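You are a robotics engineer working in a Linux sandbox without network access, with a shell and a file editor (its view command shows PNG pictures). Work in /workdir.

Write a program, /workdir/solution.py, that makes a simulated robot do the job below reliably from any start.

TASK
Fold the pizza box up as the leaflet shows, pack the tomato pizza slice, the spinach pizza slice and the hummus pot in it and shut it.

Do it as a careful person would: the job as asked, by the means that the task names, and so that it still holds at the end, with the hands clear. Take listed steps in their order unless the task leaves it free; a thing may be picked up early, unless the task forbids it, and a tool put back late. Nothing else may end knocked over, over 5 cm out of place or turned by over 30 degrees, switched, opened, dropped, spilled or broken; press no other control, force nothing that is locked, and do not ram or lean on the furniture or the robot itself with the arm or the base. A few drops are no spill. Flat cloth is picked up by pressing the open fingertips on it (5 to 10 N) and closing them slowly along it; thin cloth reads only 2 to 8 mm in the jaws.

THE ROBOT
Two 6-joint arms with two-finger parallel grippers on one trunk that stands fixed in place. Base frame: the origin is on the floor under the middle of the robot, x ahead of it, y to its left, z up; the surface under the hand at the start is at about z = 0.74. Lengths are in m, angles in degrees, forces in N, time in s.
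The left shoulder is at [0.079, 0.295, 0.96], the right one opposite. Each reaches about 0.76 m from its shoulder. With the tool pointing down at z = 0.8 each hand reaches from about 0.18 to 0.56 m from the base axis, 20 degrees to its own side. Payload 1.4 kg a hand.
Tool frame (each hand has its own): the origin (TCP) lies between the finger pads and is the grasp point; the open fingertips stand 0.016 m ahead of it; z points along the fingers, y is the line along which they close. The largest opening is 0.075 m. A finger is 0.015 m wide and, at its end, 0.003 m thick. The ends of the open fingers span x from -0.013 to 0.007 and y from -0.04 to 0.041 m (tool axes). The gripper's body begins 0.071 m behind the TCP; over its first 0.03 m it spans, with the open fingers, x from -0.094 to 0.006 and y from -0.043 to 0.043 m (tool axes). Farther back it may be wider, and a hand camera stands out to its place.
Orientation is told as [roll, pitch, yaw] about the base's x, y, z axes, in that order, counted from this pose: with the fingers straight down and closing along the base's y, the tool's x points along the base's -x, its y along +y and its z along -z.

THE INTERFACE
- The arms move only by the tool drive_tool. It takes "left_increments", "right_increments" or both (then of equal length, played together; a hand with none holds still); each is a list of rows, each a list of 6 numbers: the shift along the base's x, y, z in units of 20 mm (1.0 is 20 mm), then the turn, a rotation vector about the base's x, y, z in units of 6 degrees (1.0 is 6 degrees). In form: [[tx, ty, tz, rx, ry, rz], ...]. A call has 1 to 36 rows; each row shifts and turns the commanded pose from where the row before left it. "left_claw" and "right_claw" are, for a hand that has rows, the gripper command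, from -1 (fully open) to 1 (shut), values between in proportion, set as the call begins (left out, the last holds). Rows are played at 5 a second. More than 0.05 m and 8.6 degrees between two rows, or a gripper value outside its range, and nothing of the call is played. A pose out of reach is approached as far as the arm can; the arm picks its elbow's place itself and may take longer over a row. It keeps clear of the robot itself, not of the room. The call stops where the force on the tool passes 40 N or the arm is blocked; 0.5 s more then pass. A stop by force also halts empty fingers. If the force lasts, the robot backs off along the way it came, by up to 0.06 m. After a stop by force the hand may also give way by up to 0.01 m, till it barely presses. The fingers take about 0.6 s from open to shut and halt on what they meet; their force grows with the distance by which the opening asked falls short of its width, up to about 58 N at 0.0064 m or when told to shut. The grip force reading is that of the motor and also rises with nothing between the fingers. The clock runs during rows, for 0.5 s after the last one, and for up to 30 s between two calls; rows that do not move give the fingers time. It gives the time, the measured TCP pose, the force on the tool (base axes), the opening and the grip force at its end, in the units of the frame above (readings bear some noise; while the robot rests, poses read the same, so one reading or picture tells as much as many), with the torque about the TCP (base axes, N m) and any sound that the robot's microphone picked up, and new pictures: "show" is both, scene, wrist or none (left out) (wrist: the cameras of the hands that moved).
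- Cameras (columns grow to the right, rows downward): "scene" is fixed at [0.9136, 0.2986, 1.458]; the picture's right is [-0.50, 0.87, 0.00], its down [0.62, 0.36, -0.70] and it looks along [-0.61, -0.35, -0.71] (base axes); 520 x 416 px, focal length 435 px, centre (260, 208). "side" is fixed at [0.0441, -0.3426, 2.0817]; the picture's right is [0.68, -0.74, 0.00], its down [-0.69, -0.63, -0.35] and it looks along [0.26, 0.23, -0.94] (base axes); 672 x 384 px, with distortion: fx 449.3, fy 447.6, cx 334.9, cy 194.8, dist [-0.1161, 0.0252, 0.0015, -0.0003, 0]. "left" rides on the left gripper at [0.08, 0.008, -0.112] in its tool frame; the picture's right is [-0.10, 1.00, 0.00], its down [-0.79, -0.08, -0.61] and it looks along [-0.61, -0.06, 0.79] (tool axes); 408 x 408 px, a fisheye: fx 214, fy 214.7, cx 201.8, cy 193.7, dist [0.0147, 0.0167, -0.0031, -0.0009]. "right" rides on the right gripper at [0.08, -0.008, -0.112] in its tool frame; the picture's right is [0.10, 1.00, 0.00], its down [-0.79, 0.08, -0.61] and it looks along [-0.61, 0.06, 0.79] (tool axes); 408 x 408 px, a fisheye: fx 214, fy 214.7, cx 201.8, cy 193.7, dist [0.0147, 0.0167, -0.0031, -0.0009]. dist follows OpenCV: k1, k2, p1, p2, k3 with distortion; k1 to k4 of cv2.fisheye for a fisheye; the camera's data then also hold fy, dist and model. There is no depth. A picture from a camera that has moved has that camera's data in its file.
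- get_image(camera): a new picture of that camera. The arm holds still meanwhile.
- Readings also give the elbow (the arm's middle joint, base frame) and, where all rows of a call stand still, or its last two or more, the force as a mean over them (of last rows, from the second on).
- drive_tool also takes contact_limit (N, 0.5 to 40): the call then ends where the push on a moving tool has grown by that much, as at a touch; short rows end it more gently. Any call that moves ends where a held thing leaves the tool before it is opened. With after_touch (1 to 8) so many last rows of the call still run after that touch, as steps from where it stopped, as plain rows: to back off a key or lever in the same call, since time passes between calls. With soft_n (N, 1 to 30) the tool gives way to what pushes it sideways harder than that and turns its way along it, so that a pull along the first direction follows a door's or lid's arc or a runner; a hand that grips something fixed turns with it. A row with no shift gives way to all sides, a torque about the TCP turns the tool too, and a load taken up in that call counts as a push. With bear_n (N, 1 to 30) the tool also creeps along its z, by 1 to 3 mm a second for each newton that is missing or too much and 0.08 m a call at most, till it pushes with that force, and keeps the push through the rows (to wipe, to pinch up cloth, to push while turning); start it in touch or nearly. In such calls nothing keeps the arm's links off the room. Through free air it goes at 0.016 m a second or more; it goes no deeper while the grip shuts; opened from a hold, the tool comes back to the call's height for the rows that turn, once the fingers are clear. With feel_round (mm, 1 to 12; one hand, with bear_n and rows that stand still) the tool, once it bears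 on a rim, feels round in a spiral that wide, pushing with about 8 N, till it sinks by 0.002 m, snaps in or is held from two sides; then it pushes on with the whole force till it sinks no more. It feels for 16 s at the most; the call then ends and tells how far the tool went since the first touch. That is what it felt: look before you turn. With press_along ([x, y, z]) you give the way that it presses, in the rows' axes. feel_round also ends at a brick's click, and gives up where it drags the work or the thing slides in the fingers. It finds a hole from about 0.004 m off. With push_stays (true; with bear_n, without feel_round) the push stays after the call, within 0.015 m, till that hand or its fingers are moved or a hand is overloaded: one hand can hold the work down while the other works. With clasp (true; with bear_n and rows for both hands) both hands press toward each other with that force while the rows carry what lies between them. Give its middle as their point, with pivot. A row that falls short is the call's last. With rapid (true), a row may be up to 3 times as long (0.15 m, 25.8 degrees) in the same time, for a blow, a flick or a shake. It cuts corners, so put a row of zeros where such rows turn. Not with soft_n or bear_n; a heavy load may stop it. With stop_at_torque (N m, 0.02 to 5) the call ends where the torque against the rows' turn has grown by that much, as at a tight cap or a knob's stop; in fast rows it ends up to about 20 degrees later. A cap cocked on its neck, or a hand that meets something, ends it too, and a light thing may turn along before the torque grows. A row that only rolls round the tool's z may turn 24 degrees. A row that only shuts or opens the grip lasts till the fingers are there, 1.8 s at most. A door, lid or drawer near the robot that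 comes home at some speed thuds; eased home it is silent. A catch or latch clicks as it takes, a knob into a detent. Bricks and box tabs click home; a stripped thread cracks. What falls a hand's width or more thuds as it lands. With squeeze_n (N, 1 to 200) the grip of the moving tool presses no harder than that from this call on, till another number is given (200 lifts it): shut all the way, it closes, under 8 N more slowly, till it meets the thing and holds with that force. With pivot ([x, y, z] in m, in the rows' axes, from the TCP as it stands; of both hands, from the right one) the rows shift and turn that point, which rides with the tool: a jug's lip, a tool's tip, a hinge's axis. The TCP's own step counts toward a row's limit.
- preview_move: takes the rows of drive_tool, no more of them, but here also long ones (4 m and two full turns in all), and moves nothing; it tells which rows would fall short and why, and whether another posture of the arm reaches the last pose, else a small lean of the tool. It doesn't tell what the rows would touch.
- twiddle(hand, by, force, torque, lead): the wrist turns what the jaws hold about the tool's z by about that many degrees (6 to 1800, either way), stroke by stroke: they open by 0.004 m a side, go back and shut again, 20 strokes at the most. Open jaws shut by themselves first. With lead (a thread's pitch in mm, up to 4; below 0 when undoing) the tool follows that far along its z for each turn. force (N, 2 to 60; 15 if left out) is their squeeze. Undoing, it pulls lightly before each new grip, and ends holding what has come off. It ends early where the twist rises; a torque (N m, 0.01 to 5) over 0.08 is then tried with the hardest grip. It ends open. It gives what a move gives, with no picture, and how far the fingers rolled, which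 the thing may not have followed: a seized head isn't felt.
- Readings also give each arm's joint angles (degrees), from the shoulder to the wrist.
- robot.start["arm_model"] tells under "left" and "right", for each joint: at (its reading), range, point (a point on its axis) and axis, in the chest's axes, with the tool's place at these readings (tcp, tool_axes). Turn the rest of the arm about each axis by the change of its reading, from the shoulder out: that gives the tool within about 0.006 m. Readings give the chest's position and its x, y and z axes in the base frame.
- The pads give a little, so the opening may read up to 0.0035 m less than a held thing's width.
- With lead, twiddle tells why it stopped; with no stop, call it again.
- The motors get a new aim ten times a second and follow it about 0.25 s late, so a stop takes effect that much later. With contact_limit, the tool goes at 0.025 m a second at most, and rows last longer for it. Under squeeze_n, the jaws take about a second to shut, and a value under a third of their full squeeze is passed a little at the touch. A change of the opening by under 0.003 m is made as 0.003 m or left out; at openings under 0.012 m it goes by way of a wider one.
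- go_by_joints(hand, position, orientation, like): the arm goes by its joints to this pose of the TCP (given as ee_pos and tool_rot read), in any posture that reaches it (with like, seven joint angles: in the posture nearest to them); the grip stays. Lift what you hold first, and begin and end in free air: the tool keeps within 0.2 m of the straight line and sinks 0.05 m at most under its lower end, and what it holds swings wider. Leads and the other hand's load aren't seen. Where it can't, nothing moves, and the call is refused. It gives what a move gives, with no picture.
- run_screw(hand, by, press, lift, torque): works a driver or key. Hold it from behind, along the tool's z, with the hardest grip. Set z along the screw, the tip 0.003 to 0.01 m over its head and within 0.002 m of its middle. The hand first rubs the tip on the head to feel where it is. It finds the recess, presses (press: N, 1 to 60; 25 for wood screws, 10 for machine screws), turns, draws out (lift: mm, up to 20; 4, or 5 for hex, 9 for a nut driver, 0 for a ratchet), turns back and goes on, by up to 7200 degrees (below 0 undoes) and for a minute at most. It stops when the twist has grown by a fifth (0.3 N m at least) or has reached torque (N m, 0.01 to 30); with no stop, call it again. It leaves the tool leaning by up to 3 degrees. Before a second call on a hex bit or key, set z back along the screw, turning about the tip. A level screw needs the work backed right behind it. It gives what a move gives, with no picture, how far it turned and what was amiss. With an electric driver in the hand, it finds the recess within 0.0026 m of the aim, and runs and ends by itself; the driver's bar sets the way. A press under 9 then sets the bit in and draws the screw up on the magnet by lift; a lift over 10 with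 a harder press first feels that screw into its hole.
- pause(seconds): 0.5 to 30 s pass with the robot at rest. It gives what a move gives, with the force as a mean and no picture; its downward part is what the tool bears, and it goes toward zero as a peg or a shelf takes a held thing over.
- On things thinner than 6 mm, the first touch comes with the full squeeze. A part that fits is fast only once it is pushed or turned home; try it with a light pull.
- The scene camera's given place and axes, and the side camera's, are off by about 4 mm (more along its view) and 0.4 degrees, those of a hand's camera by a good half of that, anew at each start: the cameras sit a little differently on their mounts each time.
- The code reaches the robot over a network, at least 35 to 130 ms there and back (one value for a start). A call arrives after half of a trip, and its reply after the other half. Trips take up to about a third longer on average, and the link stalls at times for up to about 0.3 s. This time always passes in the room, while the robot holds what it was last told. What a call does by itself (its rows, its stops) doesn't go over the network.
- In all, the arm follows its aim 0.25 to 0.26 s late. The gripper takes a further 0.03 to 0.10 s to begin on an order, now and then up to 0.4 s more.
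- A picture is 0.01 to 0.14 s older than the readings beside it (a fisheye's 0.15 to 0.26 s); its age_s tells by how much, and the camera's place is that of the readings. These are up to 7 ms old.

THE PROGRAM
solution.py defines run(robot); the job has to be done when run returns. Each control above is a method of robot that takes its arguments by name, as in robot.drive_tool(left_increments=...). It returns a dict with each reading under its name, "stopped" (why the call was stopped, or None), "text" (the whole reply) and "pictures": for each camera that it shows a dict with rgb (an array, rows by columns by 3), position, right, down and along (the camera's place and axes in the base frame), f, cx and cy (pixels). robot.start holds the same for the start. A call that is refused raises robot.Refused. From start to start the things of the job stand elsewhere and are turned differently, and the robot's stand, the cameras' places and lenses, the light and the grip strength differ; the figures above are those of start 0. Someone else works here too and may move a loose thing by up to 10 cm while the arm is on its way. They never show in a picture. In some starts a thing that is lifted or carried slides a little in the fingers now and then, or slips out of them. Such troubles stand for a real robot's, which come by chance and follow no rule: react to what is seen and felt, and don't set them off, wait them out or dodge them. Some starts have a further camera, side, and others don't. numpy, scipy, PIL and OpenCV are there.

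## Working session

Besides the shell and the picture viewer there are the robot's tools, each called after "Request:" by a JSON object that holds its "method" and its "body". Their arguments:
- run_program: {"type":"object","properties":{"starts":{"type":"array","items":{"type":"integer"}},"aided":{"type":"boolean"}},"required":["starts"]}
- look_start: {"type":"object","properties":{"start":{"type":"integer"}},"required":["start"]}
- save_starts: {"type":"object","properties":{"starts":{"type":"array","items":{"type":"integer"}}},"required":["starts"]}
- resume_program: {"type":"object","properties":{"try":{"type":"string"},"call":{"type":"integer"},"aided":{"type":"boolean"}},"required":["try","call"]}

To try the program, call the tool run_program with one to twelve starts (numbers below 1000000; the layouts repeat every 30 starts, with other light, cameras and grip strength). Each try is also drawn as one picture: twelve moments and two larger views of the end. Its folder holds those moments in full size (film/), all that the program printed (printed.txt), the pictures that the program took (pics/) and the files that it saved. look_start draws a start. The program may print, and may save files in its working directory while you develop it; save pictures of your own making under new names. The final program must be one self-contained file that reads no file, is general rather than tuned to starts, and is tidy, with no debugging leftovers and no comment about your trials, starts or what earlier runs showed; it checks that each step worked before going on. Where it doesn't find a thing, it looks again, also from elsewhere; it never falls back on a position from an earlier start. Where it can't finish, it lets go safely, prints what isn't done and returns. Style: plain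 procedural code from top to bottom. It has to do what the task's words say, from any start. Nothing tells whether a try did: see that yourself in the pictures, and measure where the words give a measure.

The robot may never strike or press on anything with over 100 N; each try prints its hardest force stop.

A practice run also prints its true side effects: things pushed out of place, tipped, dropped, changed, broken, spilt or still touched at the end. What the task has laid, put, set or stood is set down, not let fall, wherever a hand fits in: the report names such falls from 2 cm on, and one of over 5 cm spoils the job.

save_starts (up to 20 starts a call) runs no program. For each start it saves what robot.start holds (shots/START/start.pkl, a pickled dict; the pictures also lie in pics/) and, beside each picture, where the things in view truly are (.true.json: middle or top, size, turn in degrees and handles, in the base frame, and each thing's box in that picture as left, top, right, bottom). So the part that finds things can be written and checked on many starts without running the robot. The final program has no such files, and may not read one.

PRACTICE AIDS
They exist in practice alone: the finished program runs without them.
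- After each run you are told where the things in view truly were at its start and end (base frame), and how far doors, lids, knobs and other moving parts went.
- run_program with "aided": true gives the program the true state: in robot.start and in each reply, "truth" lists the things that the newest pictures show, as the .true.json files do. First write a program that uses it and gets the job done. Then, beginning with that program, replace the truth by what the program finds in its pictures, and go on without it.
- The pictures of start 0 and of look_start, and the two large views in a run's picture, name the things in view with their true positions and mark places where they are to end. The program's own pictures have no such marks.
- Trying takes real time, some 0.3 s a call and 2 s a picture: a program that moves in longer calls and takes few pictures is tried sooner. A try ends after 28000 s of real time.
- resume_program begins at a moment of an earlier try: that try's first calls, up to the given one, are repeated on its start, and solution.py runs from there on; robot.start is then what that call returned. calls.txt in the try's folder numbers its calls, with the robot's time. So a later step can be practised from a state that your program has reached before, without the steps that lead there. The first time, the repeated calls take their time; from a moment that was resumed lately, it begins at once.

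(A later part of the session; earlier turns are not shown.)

Request:
{"method": "run_program", "body": {"starts": [20,21,22,23,24,25,26,27,28,29,13,19], "aided": true}}

```text
start 20: the program ran to its end; ended at 982 s after 512 calls; force stops 1, the hardest at 40 N; side effects: none; picture: runs/104_start20/film.png
truly, at the start (base frame, m): pizza box middle [0.453, -0.101, 0.741], turned -173.0 degrees; tomato pizza slice middle [0.373, 0.178, 0.748], turned -4.0 degrees; pizza box inside top [0.453, -0.103, 0.743], turned -173.0 degrees; spinach pizza slice middle [0.525, 0.131, 0.748], turned -103.0 degrees; hummus pot middle [0.601, 0.21, 0.75], turned -94.0 degrees; pizza box right side middle [0.338, -0.116, 0.741], turned to 0.0 degrees (shut 90.0, open 0.0); pizza box right front ear middle [0.324, -0.009, 0.741], turned to -0.0 degrees (shut 90.0, open 0.0); pan support middle [0.459, 0.294, 0.781], turned 90.0 degrees; pizza box right back ear middle [0.351, -0.221, 0.741], turned to 0.0 degrees (shut 90.0, open 0.0); pizza box front wall middle [0.44, 0.004, 0.741], turned to -0.0 degrees (shut 90.0, open 0.0); pan support middle [0.503, 0.294, 0.781], turned 90.0 degrees; pizza box wall top middle [0.436, 0.032, 0.741], turned to -0.0 degrees (shut 90.0, open 0.0); pizza box inner wall middle [0.433, 0.059, 0.741], turned to 0.0 degrees (shut 90.0, open 0.0); pizza box back wall middle [0.466, -0.207, 0.741], turned to -0.0 degrees (shut 90.0, open 0.0); small enamel disc middle [0.348, 0.39, 0.747], turned -90.0 degrees; pan support middle [0.547, 0.294, 0.781], turned 90.0 degrees
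truly, at the end (base frame, m): pizza box middle [0.381, -0.144, 0.741], turned -170.0 degrees; tomato pizza slice middle [0.373, 0.178, 0.748], turned -4.0 degrees; pizza box inside top [0.381, -0.146, 0.743], turned -170.0 degrees; spinach pizza slice middle [0.525, 0.131, 0.748], turned -103.0 degrees; hummus pot middle [0.601, 0.21, 0.75], turned -94.0 degrees; pizza box right back ear middle [0.331, -0.235, 0.766], turned to 83.9 degrees (shut 90.0, open 0.0); pan support middle [0.459, 0.294, 0.781], turned 90.0 degrees; pizza box right side middle [0.29, -0.16, 0.766], turned to 89.4 degrees (shut 90.0, open 0.0); pizza box right lid wing middle [0.313, -0.37, 0.742], turned to 0.0 degrees (shut 90.0, open 0.0); small enamel disc middle [0.348, 0.39, 0.747], turned -90.0 degrees; pizza box back wall middle [0.399, -0.249, 0.742], turned to 0.1 degrees (shut 90.0, open 0.0); pan support middle [0.503, 0.294, 0.781], turned 90.0 degrees; pizza box left back ear middle [0.467, -0.211, 0.773], turned to 83.4 degrees (shut 90.0, open 0.0); pizza box lid middle [0.417, -0.348, 0.742], turned to -0.1 degrees (shut 90.0, open 0.0); pizza box inner wall middle [0.364, -0.048, 0.808], turned to 17.8 degrees (shut 90.0, open 0.0); pizza box right front ear middle [0.305, -0.076, 0.766], turned to 87.0 degrees (shut 90.0, open 0.0)
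truly, parts that move: pizza box right side turns from 90 (shut) to 0 (open) degrees: 0 at the start, 0 to 159.2 on the way, 89.4 at the end; pizza box right front ear turns from 90 (shut) to 0 (open) degrees: -0 at the start, -72.6 to 159.7 on the way, 87 at the end; pizza box right back ear turns from 90 (shut) to 0 (open) degrees: 0 at the start, -72.5 to 160.7 on the way, 83.9 at the end; pizza box front wall turns from 90 (shut) to 0 (open) degrees: -0 at the start, -3.9 to 91.4 on the way, 52.5 at the end; pizza box wall top turns from 90 (shut) to 0 (open) degrees: -0 at the start, -4.3 to 92.1 on the way, 50.3 at the end; pizza box inner wall turns from 90 (shut) to 0 (open) degrees: 0 at the start, 0 to 39.4 on the way, 17.8 at the end; pizza box back wall turns from 90 (shut) to 0 (open) degrees: -0 at the start, -1.2 to 0.4 on the way, 0.1 at the end; pizza box right lid wing turns from 90 (shut) to 0 (open) degrees: 0 at the start, 0 to 0.1 on the way, 0 at the end

start 21: the program ran to its end; ended at 1383 s after 750 calls; force stops 0; side effects: none; picture: runs/104_start21/film.png
truly, at the start (base frame, m): pizza box middle [0.339, -0.117, 0.741], turned 166.0 degrees; tomato pizza slice middle [0.302, 0.148, 0.748], turned -65.0 degrees; pizza box inside top [0.339, -0.119, 0.743], turned 166.0 degrees; spinach pizza slice middle [0.447, 0.133, 0.748], turned 21.0 degrees; hummus pot middle [0.57, 0.214, 0.75], turned 96.0 degrees; burner body middle [0.413, 0.58, 0.788], turned -90.0 degrees; pizza box back wall middle [0.314, -0.22, 0.741], turned to -0.0 degrees (shut 90.0, open 0.0); pizza box left side middle [0.452, -0.145, 0.741], turned to 0.0 degrees (shut 90.0, open 0.0); pizza box left back ear middle [0.426, -0.247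, 0.741], turned to 0.0 degrees (shut 90.0, open 0.0); small flame crown middle [0.248, 0.412, 0.75], turned -90.0 degrees; pizza box front wall middle [0.364, -0.014, 0.741], turned to -0.0 degrees (shut 90.0, open 0.0); pizza box right side middle [0.226, -0.089, 0.741], turned to 0.0 degrees (shut 90.0, open 0.0); pizza box right back ear middle [0.201, -0.192, 0.741], turned to 0.0 degrees (shut 90.0, open 0.0); enamel ring middle [0.358, 0.377, 0.747], turned -90.0 degrees; pizza box left front ear middle [0.477, -0.04, 0.741], turned to -0.0 degrees (shut 90.0, open 0.0); pizza box wall top middle [0.371, 0.013, 0.741], turned to -0.0 degrees (shut 90.0, open 0.0)
truly, at the end (base frame, m): pizza box middle [0.366, -0.034, 0.741], turned -179.0 degrees; tomato pizza slice middle [0.344, -0.071, 0.751], turned -88.0 degrees; pizza box inside top [0.366, -0.036, 0.743], turned -179.0 degrees; spinach pizza slice middle [0.341, -0.004, 0.751], turned 92.0 degrees; hummus pot middle [0.425, -0.032, 0.753], turned 83.0 degrees; pan support middle [0.361, 0.244, 0.781], turned 90.0 degrees; pan support middle [0.403, 0.244, 0.781], turned 90.0 degrees; pan support middle [0.447, 0.244, 0.781], turned 90.0 degrees; small enamel disc middle [0.248, 0.34, 0.747], turned -90.0 degrees; drying block middle [0.425, 0.258, 0.752], turned -90.0 degrees; pan support middle [0.491, 0.244, 0.781], turned 90.0 degrees; pizza box right back ear middle [0.304, -0.114, 0.766], turned to 89.4 degrees (shut 90.0, open 0.0); enamel ring middle [0.358, 0.377, 0.747], turned -90.0 degrees; pizza box wall top middle [0.364, 0.044, 0.791], turned to 82.2 degrees (shut 90.0, open 0.0); pizza box back wall middle [0.368, -0.117, 0.766], turned to 87.4 degrees (shut 90.0, open 0.0); small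 flame crown middle [0.248, 0.412, 0.75], turned -90.0 degrees
truly, parts that move: pizza box back wall turns from 90 (shut) to 0 (open) degrees: -0 at the start, -1.2 to 90.5 on the way, 87.4 at the end; pizza box left side turns from 90 (shut) to 0 (open) degrees: 0 at the start, 0 to 146.8 on the way, 89.7 at the end; pizza box left back ear turns from 90 (shut) to 0 (open) degrees: 0 at the start, -28 to 160.9 on the way, 89.4 at the end; pizza box front wall turns from 90 (shut) to 0 (open) degrees: -0 at the start, -2.6 to 90.6 on the way, 89.5 at the end; pizza box right side turns from 90 (shut) to 0 (open) degrees: 0 at the start, 0 to 159.2 on the way, 89.7 at the end; pizza box right back ear turns from 90 (shut) to 0 (open) degrees: 0 at the start, -72.6 to 161.1 on the way, 89.4 at the end; pizza box left front ear turns from 90 (shut) to 0 (open) degrees: -0 at the start, -28 to 156 on the way, 89.6 at the end; pizza box wall top turns from 90 (shut) to 0 (open) degrees: -0 at the start, -3.7 to 97.2 on the way, 82.2 at the end

start 22: the program ran to its end; ended at 1649 s after 888 calls; force stops 1, the hardest at 40 N; side effects: none; picture: runs/104_start22/film.png
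truly, at the start (base frame, m): pizza box middle [0.411, 0.02, 0.741], turned 173.0 degrees; tomato pizza slice middle [0.315, 0.29, 0.748], turned -130.0 degrees; pizza box inside top [0.411, 0.019, 0.743], turned 173.0 degrees; spinach pizza slice middle [0.534, 0.253, 0.748], turned -93.0 degrees; hummus pot middle [0.688, 0.189, 0.75], turned -28.0 degrees; pizza box right side middle [0.296, 0.035, 0.741], turned to 0.0 degrees (shut 90.0, open 0.0); pizza box right back ear middle [0.283, -0.07, 0.741], turned to 0.0 degrees (shut 90.0, open 0.0); pan support middle [0.409, 0.344, 0.781], turned 90.0 degrees; pizza box right front ear middle [0.31, 0.142, 0.741], turned to -0.0 degrees (shut 90.0, open 0.0); pan support middle [0.453, 0.344, 0.781], turned 90.0 degrees; pizza box back wall middle [0.398, -0.085, 0.741], turned to -0.0 degrees (shut 90.0, open 0.0); pizza box inner wall middle [0.432, 0.181, 0.741], turned to 0.0 degrees (shut 90.0, open 0.0); pizza box wall top middle [0.429, 0.153, 0.741], turned to -0.0 degrees (shut 90.0, open 0.0); pizza box right lid wing middle [0.28, -0.175, 0.741], turned to 0.0 degrees (shut 90.0, open 0.0); pizza box front wall middle [0.425, 0.126, 0.741], turned to -0.0 degrees (shut 90.0, open 0.0); pan support middle [0.497, 0.344, 0.781], turned 90.0 degrees
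truly, at the end (base frame, m): pizza box middle [0.37, -0.029, 0.741], turned -177.0 degrees; tomato pizza slice middle [0.344, -0.068, 0.751], turned -87.0 degrees; pizza box inside top [0.37, -0.031, 0.743], turned -177.0 degrees; spinach pizza slice middle [0.347, -0.002, 0.751], turned -86.0 degrees; hummus pot middle [0.427, -0.034, 0.753], turned -8.0 degrees; pan support middle [0.409, 0.344, 0.781], turned 90.0 degrees; pan support middle [0.453, 0.344, 0.781], turned 90.0 degrees; pizza box wall top middle [0.365, 0.049, 0.791], turned to 81.8 degrees (shut 90.0, open 0.0); pizza box right back ear middle [0.31, -0.112, 0.766], turned to 89.4 degrees (shut 90.0, open 0.0); pizza box front wall middle [0.365, 0.052, 0.766], turned to 89.5 degrees (shut 90.0, open 0.0); pizza box inner wall middle [0.365, 0.045, 0.767], turned to 97.3 degrees (shut 90.0, open 0.0); pizza box back wall middle [0.375, -0.112, 0.766], turned to 87.4 degrees (shut 90.0, open 0.0); pizza box lid flap middle [0.365, 0.041, 0.769], turned to 86.6 degrees (shut 90.0, open 0.0); pan support middle [0.497, 0.344, 0.781], turned 90.0 degrees; small enamel disc middle [0.298, 0.44, 0.747], turned -90.0 degrees; drying block middle [0.475, 0.358, 0.752], turned -90.0 degrees
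truly, parts that move: pizza box right side turns from 90 (shut) to 0 (open) degrees: 0 at the start, 0 to 155.1 on the way, 89.6 at the end; pizza box right back ear turns from 90 (shut) to 0 (open) degrees: 0 at the start, -58.7 to 160.8 on the way, 89.4 at the end; pizza box right front ear turns from 90 (shut) to 0 (open) degrees: -0 at the start, -58.8 to 161 on the way, 89.6 at the end; pizza box back wall turns from 90 (shut) to 0 (open) degrees: -0 at the start, -1.3 to 90.5 on the way, 87.4 at the end; pizza box inner wall turns from 90 (shut) to 0 (open) degrees: 0 at the start, 0 to 109.7 on the way, 97.3 at the end; pizza box wall top turns from 90 (shut) to 0 (open) degrees: -0 at the start, -4.2 to 100.4 on the way, 81.8 at the end; pizza box right lid wing turns from 90 (shut) to 0 (open) degrees: 0 at the start, 0 to 170.5 on the way, 89.5 at the end; pizza box front wall turns from 90 (shut) to 0 (open) degrees: -0 at the start, -3.9 to 90.7 on the way, 89.5 at the end

start 23: the program ran to its end; ended at 1419 s after 758 calls; force stops 0; side effects: none; picture: runs/104_start23/film.png
truly, at the start (base frame, m): pizza box middle [0.428, -0.204, 0.741], turned 156.0 degrees; tomato pizza slice middle [0.379, 0.079, 0.748], turned -173.0 degrees; pizza box inside top [0.428, -0.206, 0.743], turned 156.0 degrees; spinach pizza slice middle [0.566, 0.077, 0.748], turned 176.0 degrees; hummus pot middle [0.717, 0.188, 0.75], turned -47.0 degrees; pizza box right side middle [0.322, -0.158, 0.741], turned to 0.0 degrees (shut 90.0, open 0.0); pizza box right back ear middle [0.28, -0.255, 0.741], turned to 0.0 degrees (shut 90.0, open 0.0); pizza box back wall middle [0.386, -0.302, 0.741], turned to -0.0 degrees (shut 90.0, open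 0.0); pizza box right front ear middle [0.365, -0.06, 0.741], turned to -0.0 degrees (shut 90.0, open 0.0); pizza box front wall middle [0.471, -0.107, 0.741], turned to -0.0 degrees (shut 90.0, open 0.0); pizza box wall top middle [0.482, -0.082, 0.741], turned to -0.0 degrees (shut 90.0, open 0.0); pizza box right lid wing middle [0.247, -0.355, 0.741], turned to 0.0 degrees (shut 90.0, open 0.0); small flame crown middle [0.348, 0.362, 0.75], turned -90.0 degrees; pizza box inner wall middle [0.493, -0.056, 0.741], turned to -0.0 degrees (shut 90.0, open 0.0); pizza box left side middle [0.535, -0.251, 0.741], turned to 0.0 degrees (shut 90.0, open 0.0); pizza box lid middle [0.346, -0.395, 0.741], turned to -0.0 degrees (shut 90.0, open 0.0)
truly, at the end (base frame, m): pizza box middle [0.373, -0.089, 0.741], turned -171.0 degrees; tomato pizza slice middle [0.379, 0.079, 0.748], turned -173.0 degrees; pizza box inside top [0.374, -0.091, 0.743], turned -171.0 degrees; spinach pizza slice middle [0.566, 0.077, 0.748], turned 176.0 degrees; hummus pot middle [0.717, 0.188, 0.75], turned -47.0 degrees; pizza box right lid wing middle [0.322, -0.311, 0.76], turned to 91.4 degrees (shut 90.0, open 0.0); small enamel disc middle [0.348, 0.29, 0.747], turned -90.0 degrees; pizza box right back ear middle [0.324, -0.18, 0.765], turned to 83.1 degrees (shut 90.0, open 0.0); pan support middle [0.459, 0.194, 0.781], turned 90.0 degrees; pizza box lid middle [0.407, -0.294, 0.742], turned to -0.2 degrees (shut 90.0, open 0.0); small flame crown middle [0.348, 0.362, 0.75], turned -90.0 degrees; pizza box lid flap middle [0.42, -0.374, 0.761], turned to 74.8 degrees (shut 90.0, open 0.0); pizza box back wall middle [0.391, -0.194, 0.742], turned to 0.2 degrees (shut 90.0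, open 0.0); pan support middle [0.503, 0.194, 0.781], turned 90.0 degrees; pizza box right side middle [0.284, -0.104, 0.766], turned to 91.4 degrees (shut 90.0, open 0.0); enamel ring middle [0.458, 0.327, 0.747], turned -90.0 degrees
truly, parts that move: pizza box right side turns from 90 (shut) to 0 (open) degrees: 0 at the start, 0 to 159.5 on the way, 91.4 at the end; pizza box right back ear turns from 90 (shut) to 0 (open) degrees: 0 at the start, -73.8 to 160.6 on the way, 83.1 at the end; pizza box back wall turns from 90 (shut) to 0 (open) degrees: -0 at the start, -1.2 to 4.9 on the way, 0.2 at the end; pizza box right front ear turns from 90 (shut) to 0 (open) degrees: -0 at the start, -73.8 to 161 on the way, 89.6 at the end; pizza box front wall turns from 90 (shut) to 0 (open) degrees: -0 at the start, -2.9 to 90.6 on the way, 89.5 at the end; pizza box wall top turns from 90 (shut) to 0 (open) degrees: -0 at the start, -4.3 to 97.4 on the way, 81.9 at the end; pizza box right lid wing turns from 90 (shut) to 0 (open) degrees: 0 at the start, 0 to 172 on the way, 91.4 at the end; pizza box inner wall turns from 90 (shut) to 0 (open) degrees: -0 at the start, -0.3 to 107.9 on the way, 97.1 at the end

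start 24: the program ran to its end; ended at 1218 s after 661 calls; force stops 1, the hardest at 40 N; side effects: none; picture: runs/104_start24/film.png
truly, at the start (base frame, m): pizza box middle [0.509, -0.148, 0.741], turned 153.0 degrees; tomato pizza slice middle [0.4, 0.105, 0.748], turned 125.0 degrees; pizza box inside top [0.509, -0.149, 0.743], turned 153.0 degrees; spinach pizza slice middle [0.59, 0.11, 0.748], turned -100.0 degrees; hummus pot middle [0.741, 0.125, 0.75], turned 15.0 degrees; pan support middle [0.509, 0.194, 0.781], turned 90.0 degrees; small enamel disc middle [0.398, 0.29, 0.747], turned -90.0 degrees; pizza box right back ear middle [0.358, -0.19, 0.741], turned to 0.0 degrees (shut 90.0, open 0.0); pan support middle [0.553, 0.194, 0.781], turned 90.0 degrees; pizza box right side middle [0.406, -0.095, 0.741], turned to 0.0 degrees (shut 90.0, open 0.0); pizza box right front ear middle [0.454, 0.001, 0.741], turned to -0.0 degrees (shut 90.0, open 0.0); pizza box right lid wing middle [0.32, -0.288, 0.741], turned to 0.0 degrees (shut 90.0, open 0.0); small flame crown middle [0.398, 0.362, 0.75], turned -90.0 degrees; pan support middle [0.597, 0.194, 0.781], turned 90.0 degrees; drying block middle [0.575, 0.208, 0.752], turned -90.0 degrees; enamel ring middle [0.508, 0.327, 0.747], turned -90.0 degrees
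truly, at the end (base frame, m): pizza box middle [0.397, -0.062, 0.741], turned -171.0 degrees; tomato pizza slice middle [0.4, 0.105, 0.748], turned 125.0 degrees; pizza box inside top [0.397, -0.064, 0.743], turned -171.0 degrees; spinach pizza slice middle [0.59, 0.11, 0.748], turned -100.0 degrees; hummus pot middle [0.741, 0.125, 0.75], turned 15.0 degrees; pizza box right lid wing middle [0.347, -0.284, 0.76], turned to 94.4 degrees (shut 90.0, open 0.0); pizza box right back ear middle [0.347, -0.153, 0.766], turned to 83.2 degrees (shut 90.0, open 0.0); small enamel disc middle [0.398, 0.29, 0.747], turned -90.0 degrees; pizza box lid middle [0.431, -0.267, 0.742], turned to -0.1 degrees (shut 90.0, open 0.0); small flame crown middle [0.398, 0.362, 0.75], turned -90.0 degrees; pizza box back wall middle [0.414, -0.167, 0.742], turned to 0.1 degrees (shut 90.0, open 0.0); pizza box lid flap middle [0.446, -0.361, 0.747], turned to 15.6 degrees (shut 90.0, open 0.0); pan support middle [0.509, 0.194, 0.781], turned 90.0 degrees; pizza box right side middle [0.307, -0.077, 0.766], turned to 90.6 degrees (shut 90.0, open 0.0); pizza box wall top middle [0.384, 0.015, 0.791], turned to 81.9 degrees (shut 90.0, open 0.0); pizza box left lid wing middle [0.516, -0.256, 0.76], turned to 92.4 degrees (shut 90.0, open 0.0)
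truly, parts that move: pizza box right back ear turns from 90 (shut) to 0 (open) degrees: 0 at the start, -62.2 to 160.4 on the way, 83.2 at the end; pizza box right side turns from 90 (shut) to 0 (open) degrees: 0 at the start, 0 to 156.3 on the way, 90.6 at the end; pizza box right front ear turns from 90 (shut) to 0 (open) degrees: -0 at the start, -62.2 to 159.6 on the way, 89.6 at the end; pizza box right lid wing turns from 90 (shut) to 0 (open) degrees: 0 at the start, 0 to 172 on the way, 94.4 at the end; pizza box lid turns from 90 (shut) to 0 (open) degrees: 0 at the start, -0.2 to 2.4 on the way, -0.1 at the end; pizza box back wall turns from 90 (shut) to 0 (open) degrees: -0 at the start, -1.6 to 2.1 on the way, 0.1 at the end; pizza box lid flap turns from 90 (shut) to 0 (open) degrees: 0 at the start, 0 to 38.3 on the way, 15.6 at the end; pizza box front wall turns from 90 (shut) to 0 (open) degrees: -0 at the start, -12 to 90.6 on the way, 89.5 at the end

start 25: the program ran to its end; ended at 1027 s after 594 calls; force stops 0; side effects: gr rack tipped; gr support0 tipped; gr support1 tipped; gr support2 tipped; gr support3 tipped; gr rack was pushed out of place; picture: runs/104_start25/film.png
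truly, at the start (base frame, m): pizza box middle [0.476, -0.189, 0.741], turned 179.0 degrees; tomato pizza slice middle [0.337, 0.105, 0.748], turned 10.0 degrees; pizza box inside top [0.476, -0.19, 0.743], turned 179.0 degrees; spinach pizza slice middle [0.475, 0.074, 0.748], turned -115.0 degrees; hummus pot middle [0.62, 0.035, 0.75], turned 105.0 degrees; pizza box right side middle [0.36, -0.187, 0.741], turned to 0.0 degrees (shut 90.0, open 0.0); pizza box right front ear middle [0.361, -0.08, 0.741], turned to -0.0 degrees (shut 90.0, open 0.0); pizza box right back ear middle [0.359, -0.293, 0.741], turned to 0.0 degrees (shut 90.0, open 0.0); pan support middle [0.459, 0.194, 0.781], turned 90.0 degrees; pizza box front wall middle [0.477, -0.082, 0.741], turned to -0.0 degrees (shut 90.0, open 0.0); pizza box back wall middle [0.475, -0.295, 0.741], turned to -0.0 degrees (shut 90.0, open 0.0); pizza box wall top middle [0.477, -0.054, 0.741], turned to -0.0 degrees (shut 90.0, open 0.0); pizza box right lid wing middle [0.368, -0.398, 0.741], turned to 0.0 degrees (shut 90.0, open 0.0); small enamel disc middle [0.348, 0.29, 0.747], turned -90.0 degrees; pan support middle [0.503, 0.194, 0.781], turned 90.0 degrees; pizza box inner wall middle [0.477, -0.027, 0.741], turned to 0.0 degrees (shut 90.0, open 0.0)
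truly, at the end (base frame, m): pizza box middle [0.393, -0.173, 0.741], turned -170.0 degrees; tomato pizza slice middle [0.334, 0.107, 0.748], turned 7.0 degrees; pizza box inside top [0.393, -0.175, 0.743], turned -170.0 degrees; spinach pizza slice middle [0.477, 0.074, 0.748], turned -115.0 degrees; hummus pot middle [0.62, 0.035, 0.75], turned 105.0 degrees; pizza box right back ear middle [0.342, -0.266, 0.767], turned to 79.5 degrees (shut 90.0, open 0.0); small enamel disc middle [0.348, 0.29, 0.747], turned -90.0 degrees; pizza box right side middle [0.302, -0.189, 0.766], turned to 88.7 degrees (shut 90.0, open 0.0); small flame crown middle [0.348, 0.362, 0.75], turned -90.0 degrees; pizza box back wall middle [0.41, -0.278, 0.742], turned to 0.1 degrees (shut 90.0, open 0.0); pizza box right lid wing middle [0.323, -0.398, 0.742], turned to 0.0 degrees (shut 90.0, open 0.0); pan support middle [0.475, 0.182, 0.767], turned 80.0 degrees; pizza box left back ear middle [0.472, -0.245, 0.768], turned to 79.1 degrees (shut 90.0, open 0.0); pizza box right front ear middle [0.316, -0.1, 0.767], turned to 77.0 degrees (shut 90.0, open 0.0); enamel ring middle [0.458, 0.327, 0.747], turned -90.0 degrees; pizza box lid middle [0.427, -0.378, 0.742], turned to -0.1 degrees (shut 90.0, open 0.0)
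truly, parts that move: pizza box right side turns from 90 (shut) to 0 (open) degrees: 0 at the start, 0 to 148.1 on the way, 88.7 at the end; pizza box right front ear turns from 90 (shut) to 0 (open) degrees: -0 at the start, -27.8 to 149.5 on the way, 77 at the end; pizza box right back ear turns from 90 (shut) to 0 (open) degrees: 0 at the start, -28 to 154.1 on the way, 79.5 at the end; pizza box front wall turns from 90 (shut) to 0 (open) degrees: -0 at the start, -0.3 to 5.9 on the way, 0.1 at the end; pizza box back wall turns from 90 (shut) to 0 (open) degrees: -0 at the start, -1.4 to 0.8 on the way, 0.1 at the end; pizza box wall top turns from 90 (shut) to 0 (open) degrees: -0 at the start, -0.7 to 9.3 on the way, 0.5 at the end; pizza box right lid wing turns from 90 (shut) to 0 (open) degrees: 0 at the start, 0 to 0 on the way, 0 at the end; pizza box inner wall turns from 90 (shut) to 0 (open) degrees: 0 at the start, 0 to 38.2 on the way, 15.2 at the end

start 26: the program ran to its end; ended at 1186 s after 631 calls; force stops 0; side effects: none; picture: runs/104_start26/film.png
truly, at the start (base frame, m): pizza box middle [0.434, -0.175, 0.741], turned 156.0 degrees; tomato pizza slice middle [0.307, 0.162, 0.748], turned 53.0 degrees; pizza box inside top [0.433, -0.177, 0.743], turned 156.0 degrees; spinach pizza slice middle [0.509, 0.075, 0.748], turned -88.0 degrees; hummus pot middle [0.605, 0.158, 0.75], turned -171.0 degrees; burner body middle [0.463, 0.58, 0.788], turned -90.0 degrees; small flame crown middle [0.298, 0.412, 0.75], turned -90.0 degrees; enamel ring middle [0.408, 0.377, 0.747], turned -90.0 degrees; pizza box right side middle [0.328, -0.127, 0.741], turned to 0.0 degrees (shut 90.0, open 0.0); small enamel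 disc middle [0.298, 0.34, 0.747], turned -90.0 degrees; pizza box right back ear middle [0.285, -0.224, 0.741], turned to 0.0 degrees (shut 90.0, open 0.0); pizza box right front ear middle [0.372, -0.029, 0.741], turned to -0.0 degrees (shut 90.0, open 0.0); pizza box back wall middle [0.39, -0.272, 0.741], turned to -0.0 degrees (shut 90.0, open 0.0); pan support middle [0.409, 0.244, 0.781], turned 90.0 degrees; pizza box front wall middle [0.478, -0.078, 0.741], turned to -0.0 degrees (shut 90.0, open 0.0); pizza box wall top middle [0.489, -0.053, 0.741], turned to -0.0 degrees (shut 90.0, open 0.0)
truly, at the end (base frame, m): pizza box middle [0.387, -0.067, 0.742], turned -165.0 degrees; tomato pizza slice middle [0.307, 0.162, 0.748], turned 53.0 degrees; pizza box inside top [0.387, -0.069, 0.743], turned -165.0 degrees; spinach pizza slice middle [0.509, 0.075, 0.748], turned -88.0 degrees; hummus pot middle [0.605, 0.158, 0.75], turned -171.0 degrees; pan support middle [0.409, 0.244, 0.781], turned 90.0 degrees; pizza box right lid wing middle [0.355, -0.293, 0.76], turned to 88.5 degrees (shut 90.0, open 0.0); pizza box right back ear middle [0.345, -0.163, 0.766], turned to 83.0 degrees (shut 90.0, open 0.0); pan support middle [0.453, 0.244, 0.781], turned 90.0 degrees; small enamel disc middle [0.298, 0.34, 0.747], turned -90.0 degrees; pizza box lid middle [0.439, -0.268, 0.741], turned to 0.0 degrees (shut 90.0, open 0.0); pan support middle [0.497, 0.244, 0.781], turned 90.0 degrees; pizza box right side middle [0.298, -0.091, 0.766], turned to 89.9 degrees (shut 90.0, open 0.0); pizza box back wall middle [0.413, -0.17, 0.742], turned to -0.0 degrees (shut 90.0, open 0.0); small flame crown middle [0.298, 0.412, 0.75], turned -90.0 degrees; enamel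 ring middle [0.408, 0.377, 0.747], turned -90.0 degrees
truly, parts that move: pizza box right side turns from 90 (shut) to 0 (open) degrees: 0 at the start, 0 to 151.6 on the way, 89.9 at the end; pizza box right back ear turns from 90 (shut) to 0 (open) degrees: 0 at the start, -46.5 to 160.7 on the way, 83 at the end; pizza box right front ear turns from 90 (shut) to 0 (open) degrees: -0 at the start, -46.6 to 159.8 on the way, 89.6 at the end; pizza box back wall turns from 90 (shut) to 0 (open) degrees: -0 at the start, -1.2 to 2.1 on the way, -0 at the end; pizza box front wall turns from 90 (shut) to 0 (open) degrees: -0 at the start, -2.8 to 91 on the way, 89.5 at the end; pizza box wall top turns from 90 (shut) to 0 (open) degrees: -0 at the start, -4 to 97.8 on the way, 82.2 at the end; pizza box right lid wing turns from 90 (shut) to 0 (open) degrees: 0 at the start, 0 to 167.1 on the way, 88.5 at the end; pizza box lid turns from 90 (shut) to 0 (open) degrees: 0 at the start, -0.3 to 1.9 on the way, 0 at the end

start 27: the program ran to its end; ended at 484 s after 255 calls; force stops 0; side effects: pz box inner is still touched; picture: runs/104_start27/film.png
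truly, at the start (base frame, m): pizza box middle [0.471, -0.19, 0.741], turned 176.0 degrees; tomato pizza slice middle [0.321, 0.158, 0.748], turned -88.0 degrees; pizza box inside top [0.471, -0.191, 0.743], turned 176.0 degrees; spinach pizza slice middle [0.345, 0.068, 0.748], turned -112.0 degrees; hummus pot middle [0.519, 0.144, 0.75], turned 170.0 degrees; pan support middle [0.409, 0.244, 0.781], turned 90.0 degrees; pan support middle [0.453, 0.244, 0.781], turned 90.0 degrees; pizza box right side middle [0.355, -0.181, 0.741], turned to 0.0 degrees (shut 90.0, open 0.0); pizza box right front ear middle [0.363, -0.074, 0.741], turned to -0.0 degrees (shut 90.0, open 0.0); pan support middle [0.497, 0.244, 0.781], turned 90.0 degrees; small enamel disc middle [0.298, 0.34, 0.747], turned -90.0 degrees; drying block middle [0.475, 0.258, 0.752], turned -90.0 degrees; pizza box right back ear middle [0.347, -0.286, 0.741], turned to 0.0 degrees (shut 90.0, open 0.0); pizza box front wall middle [0.479, -0.084, 0.741], turned to -0.0 degrees (shut 90.0, open 0.0); pan support middle [0.541, 0.244, 0.781], turned 90.0 degrees; pizza box wall top middle [0.481, -0.056, 0.741], turned to -0.0 degrees (shut 90.0, open 0.0)
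truly, at the end (base frame, m): pizza box middle [0.386, -0.18, 0.745], turned -172.0 degrees; tomato pizza slice middle [0.321, 0.158, 0.748], turned -88.0 degrees; pizza box inside top [0.386, -0.181, 0.746], turned -172.0 degrees; spinach pizza slice middle [0.345, 0.068, 0.748], turned -112.0 degrees; hummus pot middle [0.519, 0.144, 0.75], turned 170.0 degrees; pizza box inner wall middle [0.363, -0.02, 0.741], turned to 6.6 degrees (shut 90.0, open 0.0); pizza box wall top middle [0.367, -0.047, 0.742], turned to -3.5 degrees (shut 90.0, open 0.0); pizza box front wall middle [0.371, -0.074, 0.743], turned to -2.8 degrees (shut 90.0, open 0.0); pizza box left front ear middle [0.47, -0.06, 0.769], turned to -17.1 degrees (shut 90.0, open 0.0); pizza box right front ear middle [0.311, -0.108, 0.771], turned to 83.3 degrees (shut 90.0, open 0.0); pizza box left side middle [0.477, -0.167, 0.769], turned to 88.4 degrees (shut 90.0, open 0.0); pizza box right side middle [0.293, -0.193, 0.769], turned to 86.0 degrees (shut 90.0, open 0.0); pizza box left back ear middle [0.461, -0.252, 0.77], turned to 82.5 degrees (shut 90.0, open 0.0); pizza box right back ear middle [0.332, -0.269, 0.771], turned to 83.4 degrees (shut 90.0, open 0.0); pizza box back wall middle [0.4, -0.285, 0.745], turned to -0.7 degrees (shut 90.0, open 0.0); pan support middle [0.497, 0.244, 0.781], turned 90.0 degrees
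truly, parts that move: pizza box right side turns from 90 (shut) to 0 (open) degrees: 0 at the start, 0 to 145.6 on the way, 86 at the end; pizza box right front ear turns from 90 (shut) to 0 (open) degrees: -0 at the start, -26.3 to 158.9 on the way, 83.3 at the end; pizza box right back ear turns from 90 (shut) to 0 (open) degrees: 0 at the start, -26.3 to 160.3 on the way, 83.4 at the end; pizza box front wall turns from 90 (shut) to 0 (open) degrees: -0 at the start, -3.9 to 0.2 on the way, -2.8 at the end; pizza box wall top turns from 90 (shut) to 0 (open) degrees: -0 at the start, -3.8 to 7.6 on the way, -3.5 at the end; pizza box right lid wing turns from 90 (shut) to 0 (open) degrees: 0 at the start, 0 to 0 on the way, 0 at the end; pizza box back wall turns from 90 (shut) to 0 (open) degrees: -0 at the start, -1.2 to 0.3 on the way, -0.7 at the end; pizza box lid turns from 90 (shut) to 0 (open) degrees: 0 at the start, -0.1 to 0.5 on the way, 0.5 at the end

start 28: the program ran to its end; ended at 2353 s after 1112 calls; force stops 1, the hardest at 40 N; side effects: none; picture: runs/104_start28/film.png
truly, at the start (base frame, m): pizza box middle [0.387, -0.124, 0.741], turned -176.0 degrees; tomato pizza slice middle [0.326, 0.181, 0.748], turned -153.0 degrees; pizza box inside top [0.387, -0.126, 0.743], turned -176.0 degrees; spinach pizza slice middle [0.573, 0.091, 0.748], turned 11.0 degrees; hummus pot middle [0.711, 0.115, 0.75], turned -168.0 degrees; pizza box right side middle [0.271, -0.133, 0.741], turned to 0.0 degrees (shut 90.0, open 0.0); burner body middle [0.463, 0.58, 0.788], turned -90.0 degrees; pizza box right front ear middle [0.263, -0.026, 0.741], turned to -0.0 degrees (shut 90.0, open 0.0); small flame crown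 middle [0.298, 0.412, 0.75], turned -90.0 degrees; pizza box front wall middle [0.379, -0.018, 0.741], turned to -0.0 degrees (shut 90.0, open 0.0); pizza box wall top middle [0.377, 0.01, 0.741], turned to -0.0 degrees (shut 90.0, open 0.0); pizza box right back ear middle [0.28, -0.238, 0.741], turned to 0.0 degrees (shut 90.0, open 0.0); pizza box back wall middle [0.395, -0.23, 0.741], turned to -0.0 degrees (shut 90.0, open 0.0); pizza box inner wall middle [0.375, 0.037, 0.741], turned to 0.0 degrees (shut 90.0, open 0.0); enamel ring middle [0.408, 0.377, 0.747], turned -90.0 degrees; small enamel disc middle [0.298, 0.34, 0.747], turned -90.0 degrees
truly, at the end (base frame, m): pizza box middle [0.374, -0.057, 0.741], turned -175.0 degrees; tomato pizza slice middle [0.348, -0.096, 0.751], turned -86.0 degrees; pizza box inside top [0.374, -0.059, 0.743], turned -175.0 degrees; spinach pizza slice middle [0.341, -0.036, 0.751], turned 95.0 degrees; hummus pot middle [0.693, 0.115, 0.763], turned -141.0 degrees; pizza box lid flap middle [0.396, -0.305, 0.879], turned to 43.3 degrees (shut 90.0, open 0.0); pizza box right lid wing middle [0.302, -0.239, 0.832], turned to 89.5 degrees (shut 90.0, open 0.0); pizza box lid middle [0.39, -0.24, 0.815], turned to -0.8 degrees (shut 90.0, open 0.0); pizza box left lid wing middle [0.475, -0.224, 0.832], turned to 92.8 degrees (shut 90.0, open 0.0); pan support middle [0.409, 0.244, 0.781], turned 90.0 degrees; pan support middle [0.453, 0.244, 0.781], turned 90.0 degrees; pizza box right back ear middle [0.317, -0.143, 0.766], turned to 85.0 degrees (shut 90.0, open 0.0); small enamel disc middle [0.298, 0.34, 0.747], turned -90.0 degrees; pizza box back wall middle [0.383, -0.158, 0.756], turned to 36.3 degrees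 (shut 90.0, open 0.0); pan support middle [0.497, 0.244, 0.781], turned 90.0 degrees; pizza box left back ear middle [0.445, -0.132, 0.766], turned to 84.7 degrees (shut 90.0, open 0.0)
truly, parts that move: pizza box right side turns from 90 (shut) to 0 (open) degrees: 0 at the start, 0 to 155.6 on the way, 89.5 at the end; pizza box right front ear turns from 90 (shut) to 0 (open) degrees: -0 at the start, -60.7 to 160.4 on the way, 89.6 at the end; pizza box front wall turns from 90 (shut) to 0 (open) degrees: -0 at the start, -7.3 to 90.8 on the way, 89.5 at the end; pizza box wall top turns from 90 (shut) to 0 (open) degrees: -0 at the start, -4.3 to 103.8 on the way, 82.5 at the end; pizza box right back ear turns from 90 (shut) to 0 (open) degrees: 0 at the start, -60.6 to 160.7 on the way, 85 at the end; pizza box back wall turns from 90 (shut) to 0 (open) degrees: -0 at the start, -1.2 to 90.5 on the way, 36.3 at the end; pizza box inner wall turns from 90 (shut) to 0 (open) degrees: 0 at the start, 0 to 110.1 on the way, 96.6 at the end; pizza box right lid wing turns from 90 (shut) to 0 (open) degrees: 0 at the start, 0 to 169.8 on the way, 89.5 at the end

start 29: the program ran to its end; ended at 584 s after 290 calls; force stops 1, the hardest at 40 N; side effects: pz box is still touched; pz box front is still touched; pz box inner is still touched; picture: runs/104_start29/film.png
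truly, at the start (base frame, m): pizza box middle [0.452, -0.122, 0.741], turned 156.0 degrees; tomato pizza slice middle [0.383, 0.239, 0.748], turned -170.0 degrees; pizza box inside top [0.451, -0.123, 0.743], turned 156.0 degrees; spinach pizza slice middle [0.574, 0.12, 0.748], turned 164.0 degrees; hummus pot middle [0.374, 0.123, 0.75], turned 155.0 degrees; small flame crown middle [0.348, 0.412, 0.75], turned -90.0 degrees; pizza box right side middle [0.346, -0.074, 0.741], turned to 0.0 degrees (shut 90.0, open 0.0); pizza box right back ear middle [0.303, -0.17, 0.741], turned to 0.0 degrees (shut 90.0, open 0.0); small enamel disc middle [0.348, 0.34, 0.747], turned -90.0 degrees; pizza box right front ear middle [0.391, 0.024, 0.741], turned to -0.0 degrees (shut 90.0, open 0.0); pizza box right lid wing middle [0.268, -0.269, 0.741], turned to 0.0 degrees (shut 90.0, open 0.0); enamel ring middle [0.458, 0.377, 0.747], turned -90.0 degrees; pizza box back wall middle [0.408, -0.218, 0.741], turned to -0.0 degrees (shut 90.0, open 0.0); pan support middle [0.459, 0.244, 0.781], turned 90.0 degrees; burner body middle [0.513, 0.58, 0.788], turned -90.0 degrees; pizza box lid middle [0.366, -0.31, 0.741], turned to 0.0 degrees (shut 90.0, open 0.0)
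truly, at the end (base frame, m): pizza box middle [0.402, -0.147, 0.741], turned -172.0 degrees; tomato pizza slice middle [0.383, 0.239, 0.748], turned -170.0 degrees; pizza box inside top [0.402, -0.149, 0.743], turned -172.0 degrees; spinach pizza slice middle [0.574, 0.12, 0.748], turned 164.0 degrees; hummus pot middle [0.374, 0.123, 0.75], turned 155.0 degrees; pizza box inner wall middle [0.386, -0.023, 0.771], turned to 29.9 degrees (shut 90.0, open 0.0); pizza box wall top middle [0.385, -0.017, 0.745], turned to 77.0 degrees (shut 90.0, open 0.0); pizza box front wall middle [0.388, -0.042, 0.741], turned to -0.0 degrees (shut 90.0, open 0.0); pizza box right front ear middle [0.328, -0.075, 0.767], turned to 83.7 degrees (shut 90.0, open 0.0); pizza box back wall middle [0.416, -0.253, 0.741], turned to 0.1 degrees (shut 90.0, open 0.0); pizza box right back ear middle [0.348, -0.237, 0.767], turned to 83.7 degrees (shut 90.0, open 0.0); pizza box left front ear middle [0.457, -0.056, 0.77], turned to 79.8 degrees (shut 90.0, open 0.0); pizza box left back ear middle [0.48, -0.22, 0.769], turned to 81.4 degrees (shut 90.0, open 0.0); pizza box right side middle [0.311, -0.16, 0.766], turned to 87.7 degrees (shut 90.0, open 0.0); pizza box left side middle [0.496, -0.135, 0.766], turned to 82.1 degrees (shut 90.0, open 0.0); pizza box lid middle [0.43, -0.353, 0.742], turned to -0.0 degrees (shut 90.0, open 0.0)
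truly, parts that move: pizza box right side turns from 90 (shut) to 0 (open) degrees: 0 at the start, 0 to 157.9 on the way, 87.7 at the end; pizza box right back ear turns from 90 (shut) to 0 (open) degrees: 0 at the start, -68.4 to 160.7 on the way, 83.7 at the end; pizza box right front ear turns from 90 (shut) to 0 (open) degrees: -0 at the start, -68.5 to 160.4 on the way, 83.7 at the end; pizza box right lid wing turns from 90 (shut) to 0 (open) degrees: 0 at the start, 0 to 0 on the way, 0 at the end; pizza box back wall turns from 90 (shut) to 0 (open) degrees: -0 at the start, -1.2 to 0.4 on the way, 0.1 at the end; pizza box lid turns from 90 (shut) to 0 (open) degrees: 0 at the start, -0.3 to 0.3 on the way, -0 at the end; pizza box lid flap turns from 90 (shut) to 0 (open) degrees: 0 at the start, 0 to 0 on the way, 0 at the end; pizza box left lid wing turns from 90 (shut) to 0 (open) degrees: 0 at the start, 0 to 0.1 on the way, 0.1 at the end

start 13: the program ran to its end; ended at 335 s after 159 calls; force stops 0; side effects: none; picture: runs/104_start13/film.png
truly, at the start (base frame, m): pizza box middle [0.488, -0.26, 0.741], turned -171.0 degrees; tomato pizza slice middle [0.54, 0.026, 0.748], turned 126.0 degrees; pizza box inside top [0.488, -0.262, 0.743], turned -171.0 degrees; spinach pizza slice middle [0.686, -0.092, 0.748], turned -175.0 degrees; hummus pot middle [0.653, 0.013, 0.75], turned 77.0 degrees; pizza box right side middle [0.373, -0.278, 0.741], turned to 0.0 degrees (shut 90.0, open 0.0); pizza box right front ear middle [0.356, -0.172, 0.741], turned to -0.0 degrees (shut 90.0, open 0.0); pizza box right back ear middle [0.39, -0.383, 0.741], turned to 0.0 degrees (shut 90.0, open 0.0); pizza box front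 wall middle [0.471, -0.155, 0.741], turned to -0.0 degrees (shut 90.0, open 0.0); pizza box wall top middle [0.466, -0.127, 0.741], turned to -0.0 degrees (shut 90.0, open 0.0); pizza box inner wall middle [0.462, -0.1, 0.741], turned to 0.0 degrees (shut 90.0, open 0.0); pizza box back wall middle [0.504, -0.365, 0.741], turned to -0.0 degrees (shut 90.0, open 0.0); pan support middle [0.509, 0.194, 0.781], turned 90.0 degrees; pizza box right lid wing middle [0.416, -0.484, 0.741], turned to 0.0 degrees (shut 90.0, open 0.0); small enamel disc middle [0.398, 0.29, 0.747], turned -90.0 degrees; pizza box left side middle [0.602, -0.242, 0.741], turned to 0.0 degrees (shut 90.0, open 0.0)
truly, at the end (base frame, m): pizza box middle [0.432, -0.24, 0.741], turned -169.0 degrees; tomato pizza slice middle [0.54, 0.026, 0.748], turned 126.0 degrees; pizza box inside top [0.433, -0.242, 0.743], turned -169.0 degrees; spinach pizza slice middle [0.686, -0.092, 0.748], turned -175.0 degrees; hummus pot middle [0.653, 0.013, 0.75], turned 77.0 degrees; pizza box right side middle [0.319, -0.261, 0.749], turned to 17.5 degrees (shut 90.0, open 0.0); small enamel disc middle [0.398, 0.29, 0.747], turned -90.0 degrees; pizza box right back ear middle [0.339, -0.365, 0.749], turned to 0.1 degrees (shut 90.0, open 0.0); pizza box right front ear middle [0.3, -0.156, 0.749], turned to -0.0 degrees (shut 90.0, open 0.0); small flame crown middle [0.398, 0.362, 0.75], turned -90.0 degrees; pan support middle [0.509, 0.194, 0.781], turned 90.0 degrees; pizza box back wall middle [0.452, -0.345, 0.741], turned to 0.0 degrees (shut 90.0, open 0.0); pizza box front wall middle [0.413, -0.136, 0.742], turned to 0.0 degrees (shut 90.0, open 0.0); pan support middle [0.553, 0.194, 0.781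], turned 90.0 degrees; pizza box right lid wing middle [0.367, -0.467, 0.742], turned to 0.0 degrees (shut 90.0, open 0.0); enamel ring middle [0.508, 0.327, 0.747], turned -90.0 degrees
truly, parts that move: pizza box right side turns from 90 (shut) to 0 (open) degrees: 0 at the start, 0 to 43.4 on the way, 17.5 at the end; pizza box right front ear turns from 90 (shut) to 0 (open) degrees: -0 at the start, -0 to -0 on the way, -0 at the end; pizza box right back ear turns from 90 (shut) to 0 (open) degrees: 0 at the start, 0 to 0.1 on the way, 0.1 at the end; pizza box front wall turns from 90 (shut) to 0 (open) degrees: -0 at the start, -0 to 0.1 on the way, 0 at the end; pizza box wall top turns from 90 (shut) to 0 (open) degrees: -0 at the start, -0 to -0 on the way, -0 at the end; pizza box inner wall turns from 90 (shut) to 0 (open) degrees: 0 at the start, 0 to 0 on the way, -0 at the end; pizza box back wall turns from 90 (shut) to 0 (open) degrees: -0 at the start, -0 to 0.1 on the way, 0 at the end; pizza box right lid wing turns from 90 (shut) to 0 (open) degrees: 0 at the start, 0 to 0 on the way, 0 at the end

start 19: the program ran to its end; ended at 508 s after 254 calls; force stops 0; side effects: pz box inner is still touched; picture: runs/104_start19/film.png
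truly, at the start (base frame, m): pizza box middle [0.503, -0.166, 0.741], turned 180.0 degrees; tomato pizza slice middle [0.398, 0.042, 0.748], turned 162.0 degrees; pizza box inside top [0.503, -0.168, 0.743], turned 180.0 degrees; spinach pizza slice middle [0.504, 0.083, 0.748], turned -33.0 degrees; hummus pot middle [0.64, 0.05, 0.75], turned 13.0 degrees; pan support middle [0.509, 0.194, 0.781], turned 90.0 degrees; small enamel disc middle [0.398, 0.29, 0.747], turned -90.0 degrees; pizza box right front ear middle [0.388, -0.058, 0.741], turned to -0.0 degrees (shut 90.0, open 0.0); pizza box right side middle [0.387, -0.165, 0.741], turned to 0.0 degrees (shut 90.0, open 0.0); pan support middle [0.553, 0.194, 0.781], turned 90.0 degrees; pizza box inner wall middle [0.504, -0.005, 0.741], turned to 0.0 degrees (shut 90.0, open 0.0); pizza box right back ear middle [0.387, -0.271, 0.741], turned to 0.0 degrees (shut 90.0, open 0.0); pizza box wall top middle [0.504, -0.032, 0.741], turned to -0.0 degrees (shut 90.0, open 0.0); small flame crown middle [0.398, 0.362, 0.75], turned -90.0 degrees; pizza box front wall middle [0.504, -0.06, 0.741], turned to -0.0 degrees (shut 90.0, open 0.0); pan support middle [0.597, 0.194, 0.781], turned 90.0 degrees
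truly, at the end (base frame, m): pizza box middle [0.423, -0.209, 0.743], turned 176.0 degrees; tomato pizza slice middle [0.385, 0.046, 0.748], turned 150.0 degrees; pizza box inside top [0.423, -0.211, 0.744], turned 176.0 degrees; spinach pizza slice middle [0.504, 0.083, 0.748], turned -33.0 degrees; hummus pot middle [0.64, 0.05, 0.75], turned 13.0 degrees; pizza box left front ear middle [0.538, -0.114, 0.766], turned to -29.6 degrees (shut 90.0, open 0.0); pizza box inner wall middle [0.436, -0.048, 0.741], turned to 5.2 degrees (shut 90.0, open 0.0); pizza box wall top middle [0.433, -0.075, 0.742], turned to -3.8 degrees (shut 90.0, open 0.0); pizza box front wall middle [0.431, -0.103, 0.743], turned to -1.4 degrees (shut 90.0, open 0.0); pizza box right front ear middle [0.366, -0.123, 0.768], turned to 84.1 degrees (shut 90.0, open 0.0); pizza box left side middle [0.516, -0.216, 0.768], turned to 85.8 degrees (shut 90.0, open 0.0); pizza box right side middle [0.331, -0.202, 0.768], turned to 88.4 degrees (shut 90.0, open 0.0); pizza box left back ear middle [0.483, -0.297, 0.769], turned to 80.6 degrees (shut 90.0, open 0.0); pizza box right back ear middle [0.352, -0.285, 0.768], turned to 84.2 degrees (shut 90.0, open 0.0); pizza box back wall middle [0.415, -0.315, 0.743], turned to -0.3 degrees (shut 90.0, open 0.0); pan support middle [0.509, 0.194, 0.781], turned 90.0 degrees
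truly, parts that move: pizza box right front ear turns from 90 (shut) to 0 (open) degrees: -0 at the start, -49.9 to 161.2 on the way, 84.1 at the end; pizza box right side turns from 90 (shut) to 0 (open) degrees: 0 at the start, 0 to 152.6 on the way, 88.4 at the end; pizza box inner wall turns from 90 (shut) to 0 (open) degrees: 0 at the start, 0 to 34.6 on the way, 5.2 at the end; pizza box right back ear turns from 90 (shut) to 0 (open) degrees: 0 at the start, -49.9 to 160.8 on the way, 84.2 at the end; pizza box wall top turns from 90 (shut) to 0 (open) degrees: -0 at the start, -4 to 9.2 on the way, -3.8 at the end; pizza box front wall turns from 90 (shut) to 0 (open) degrees: -0 at the start, -2.2 to 1.4 on the way, -1.4 at the end; pizza box right lid wing turns from 90 (shut) to 0 (open) degrees: 0 at the start, 0 to 0 on the way, 0 at the end; pizza box back wall turns from 90 (shut) to 0 (open) degrees: -0 at the start, -1.2 to 1.9 on the way, -0.3 at the end
```

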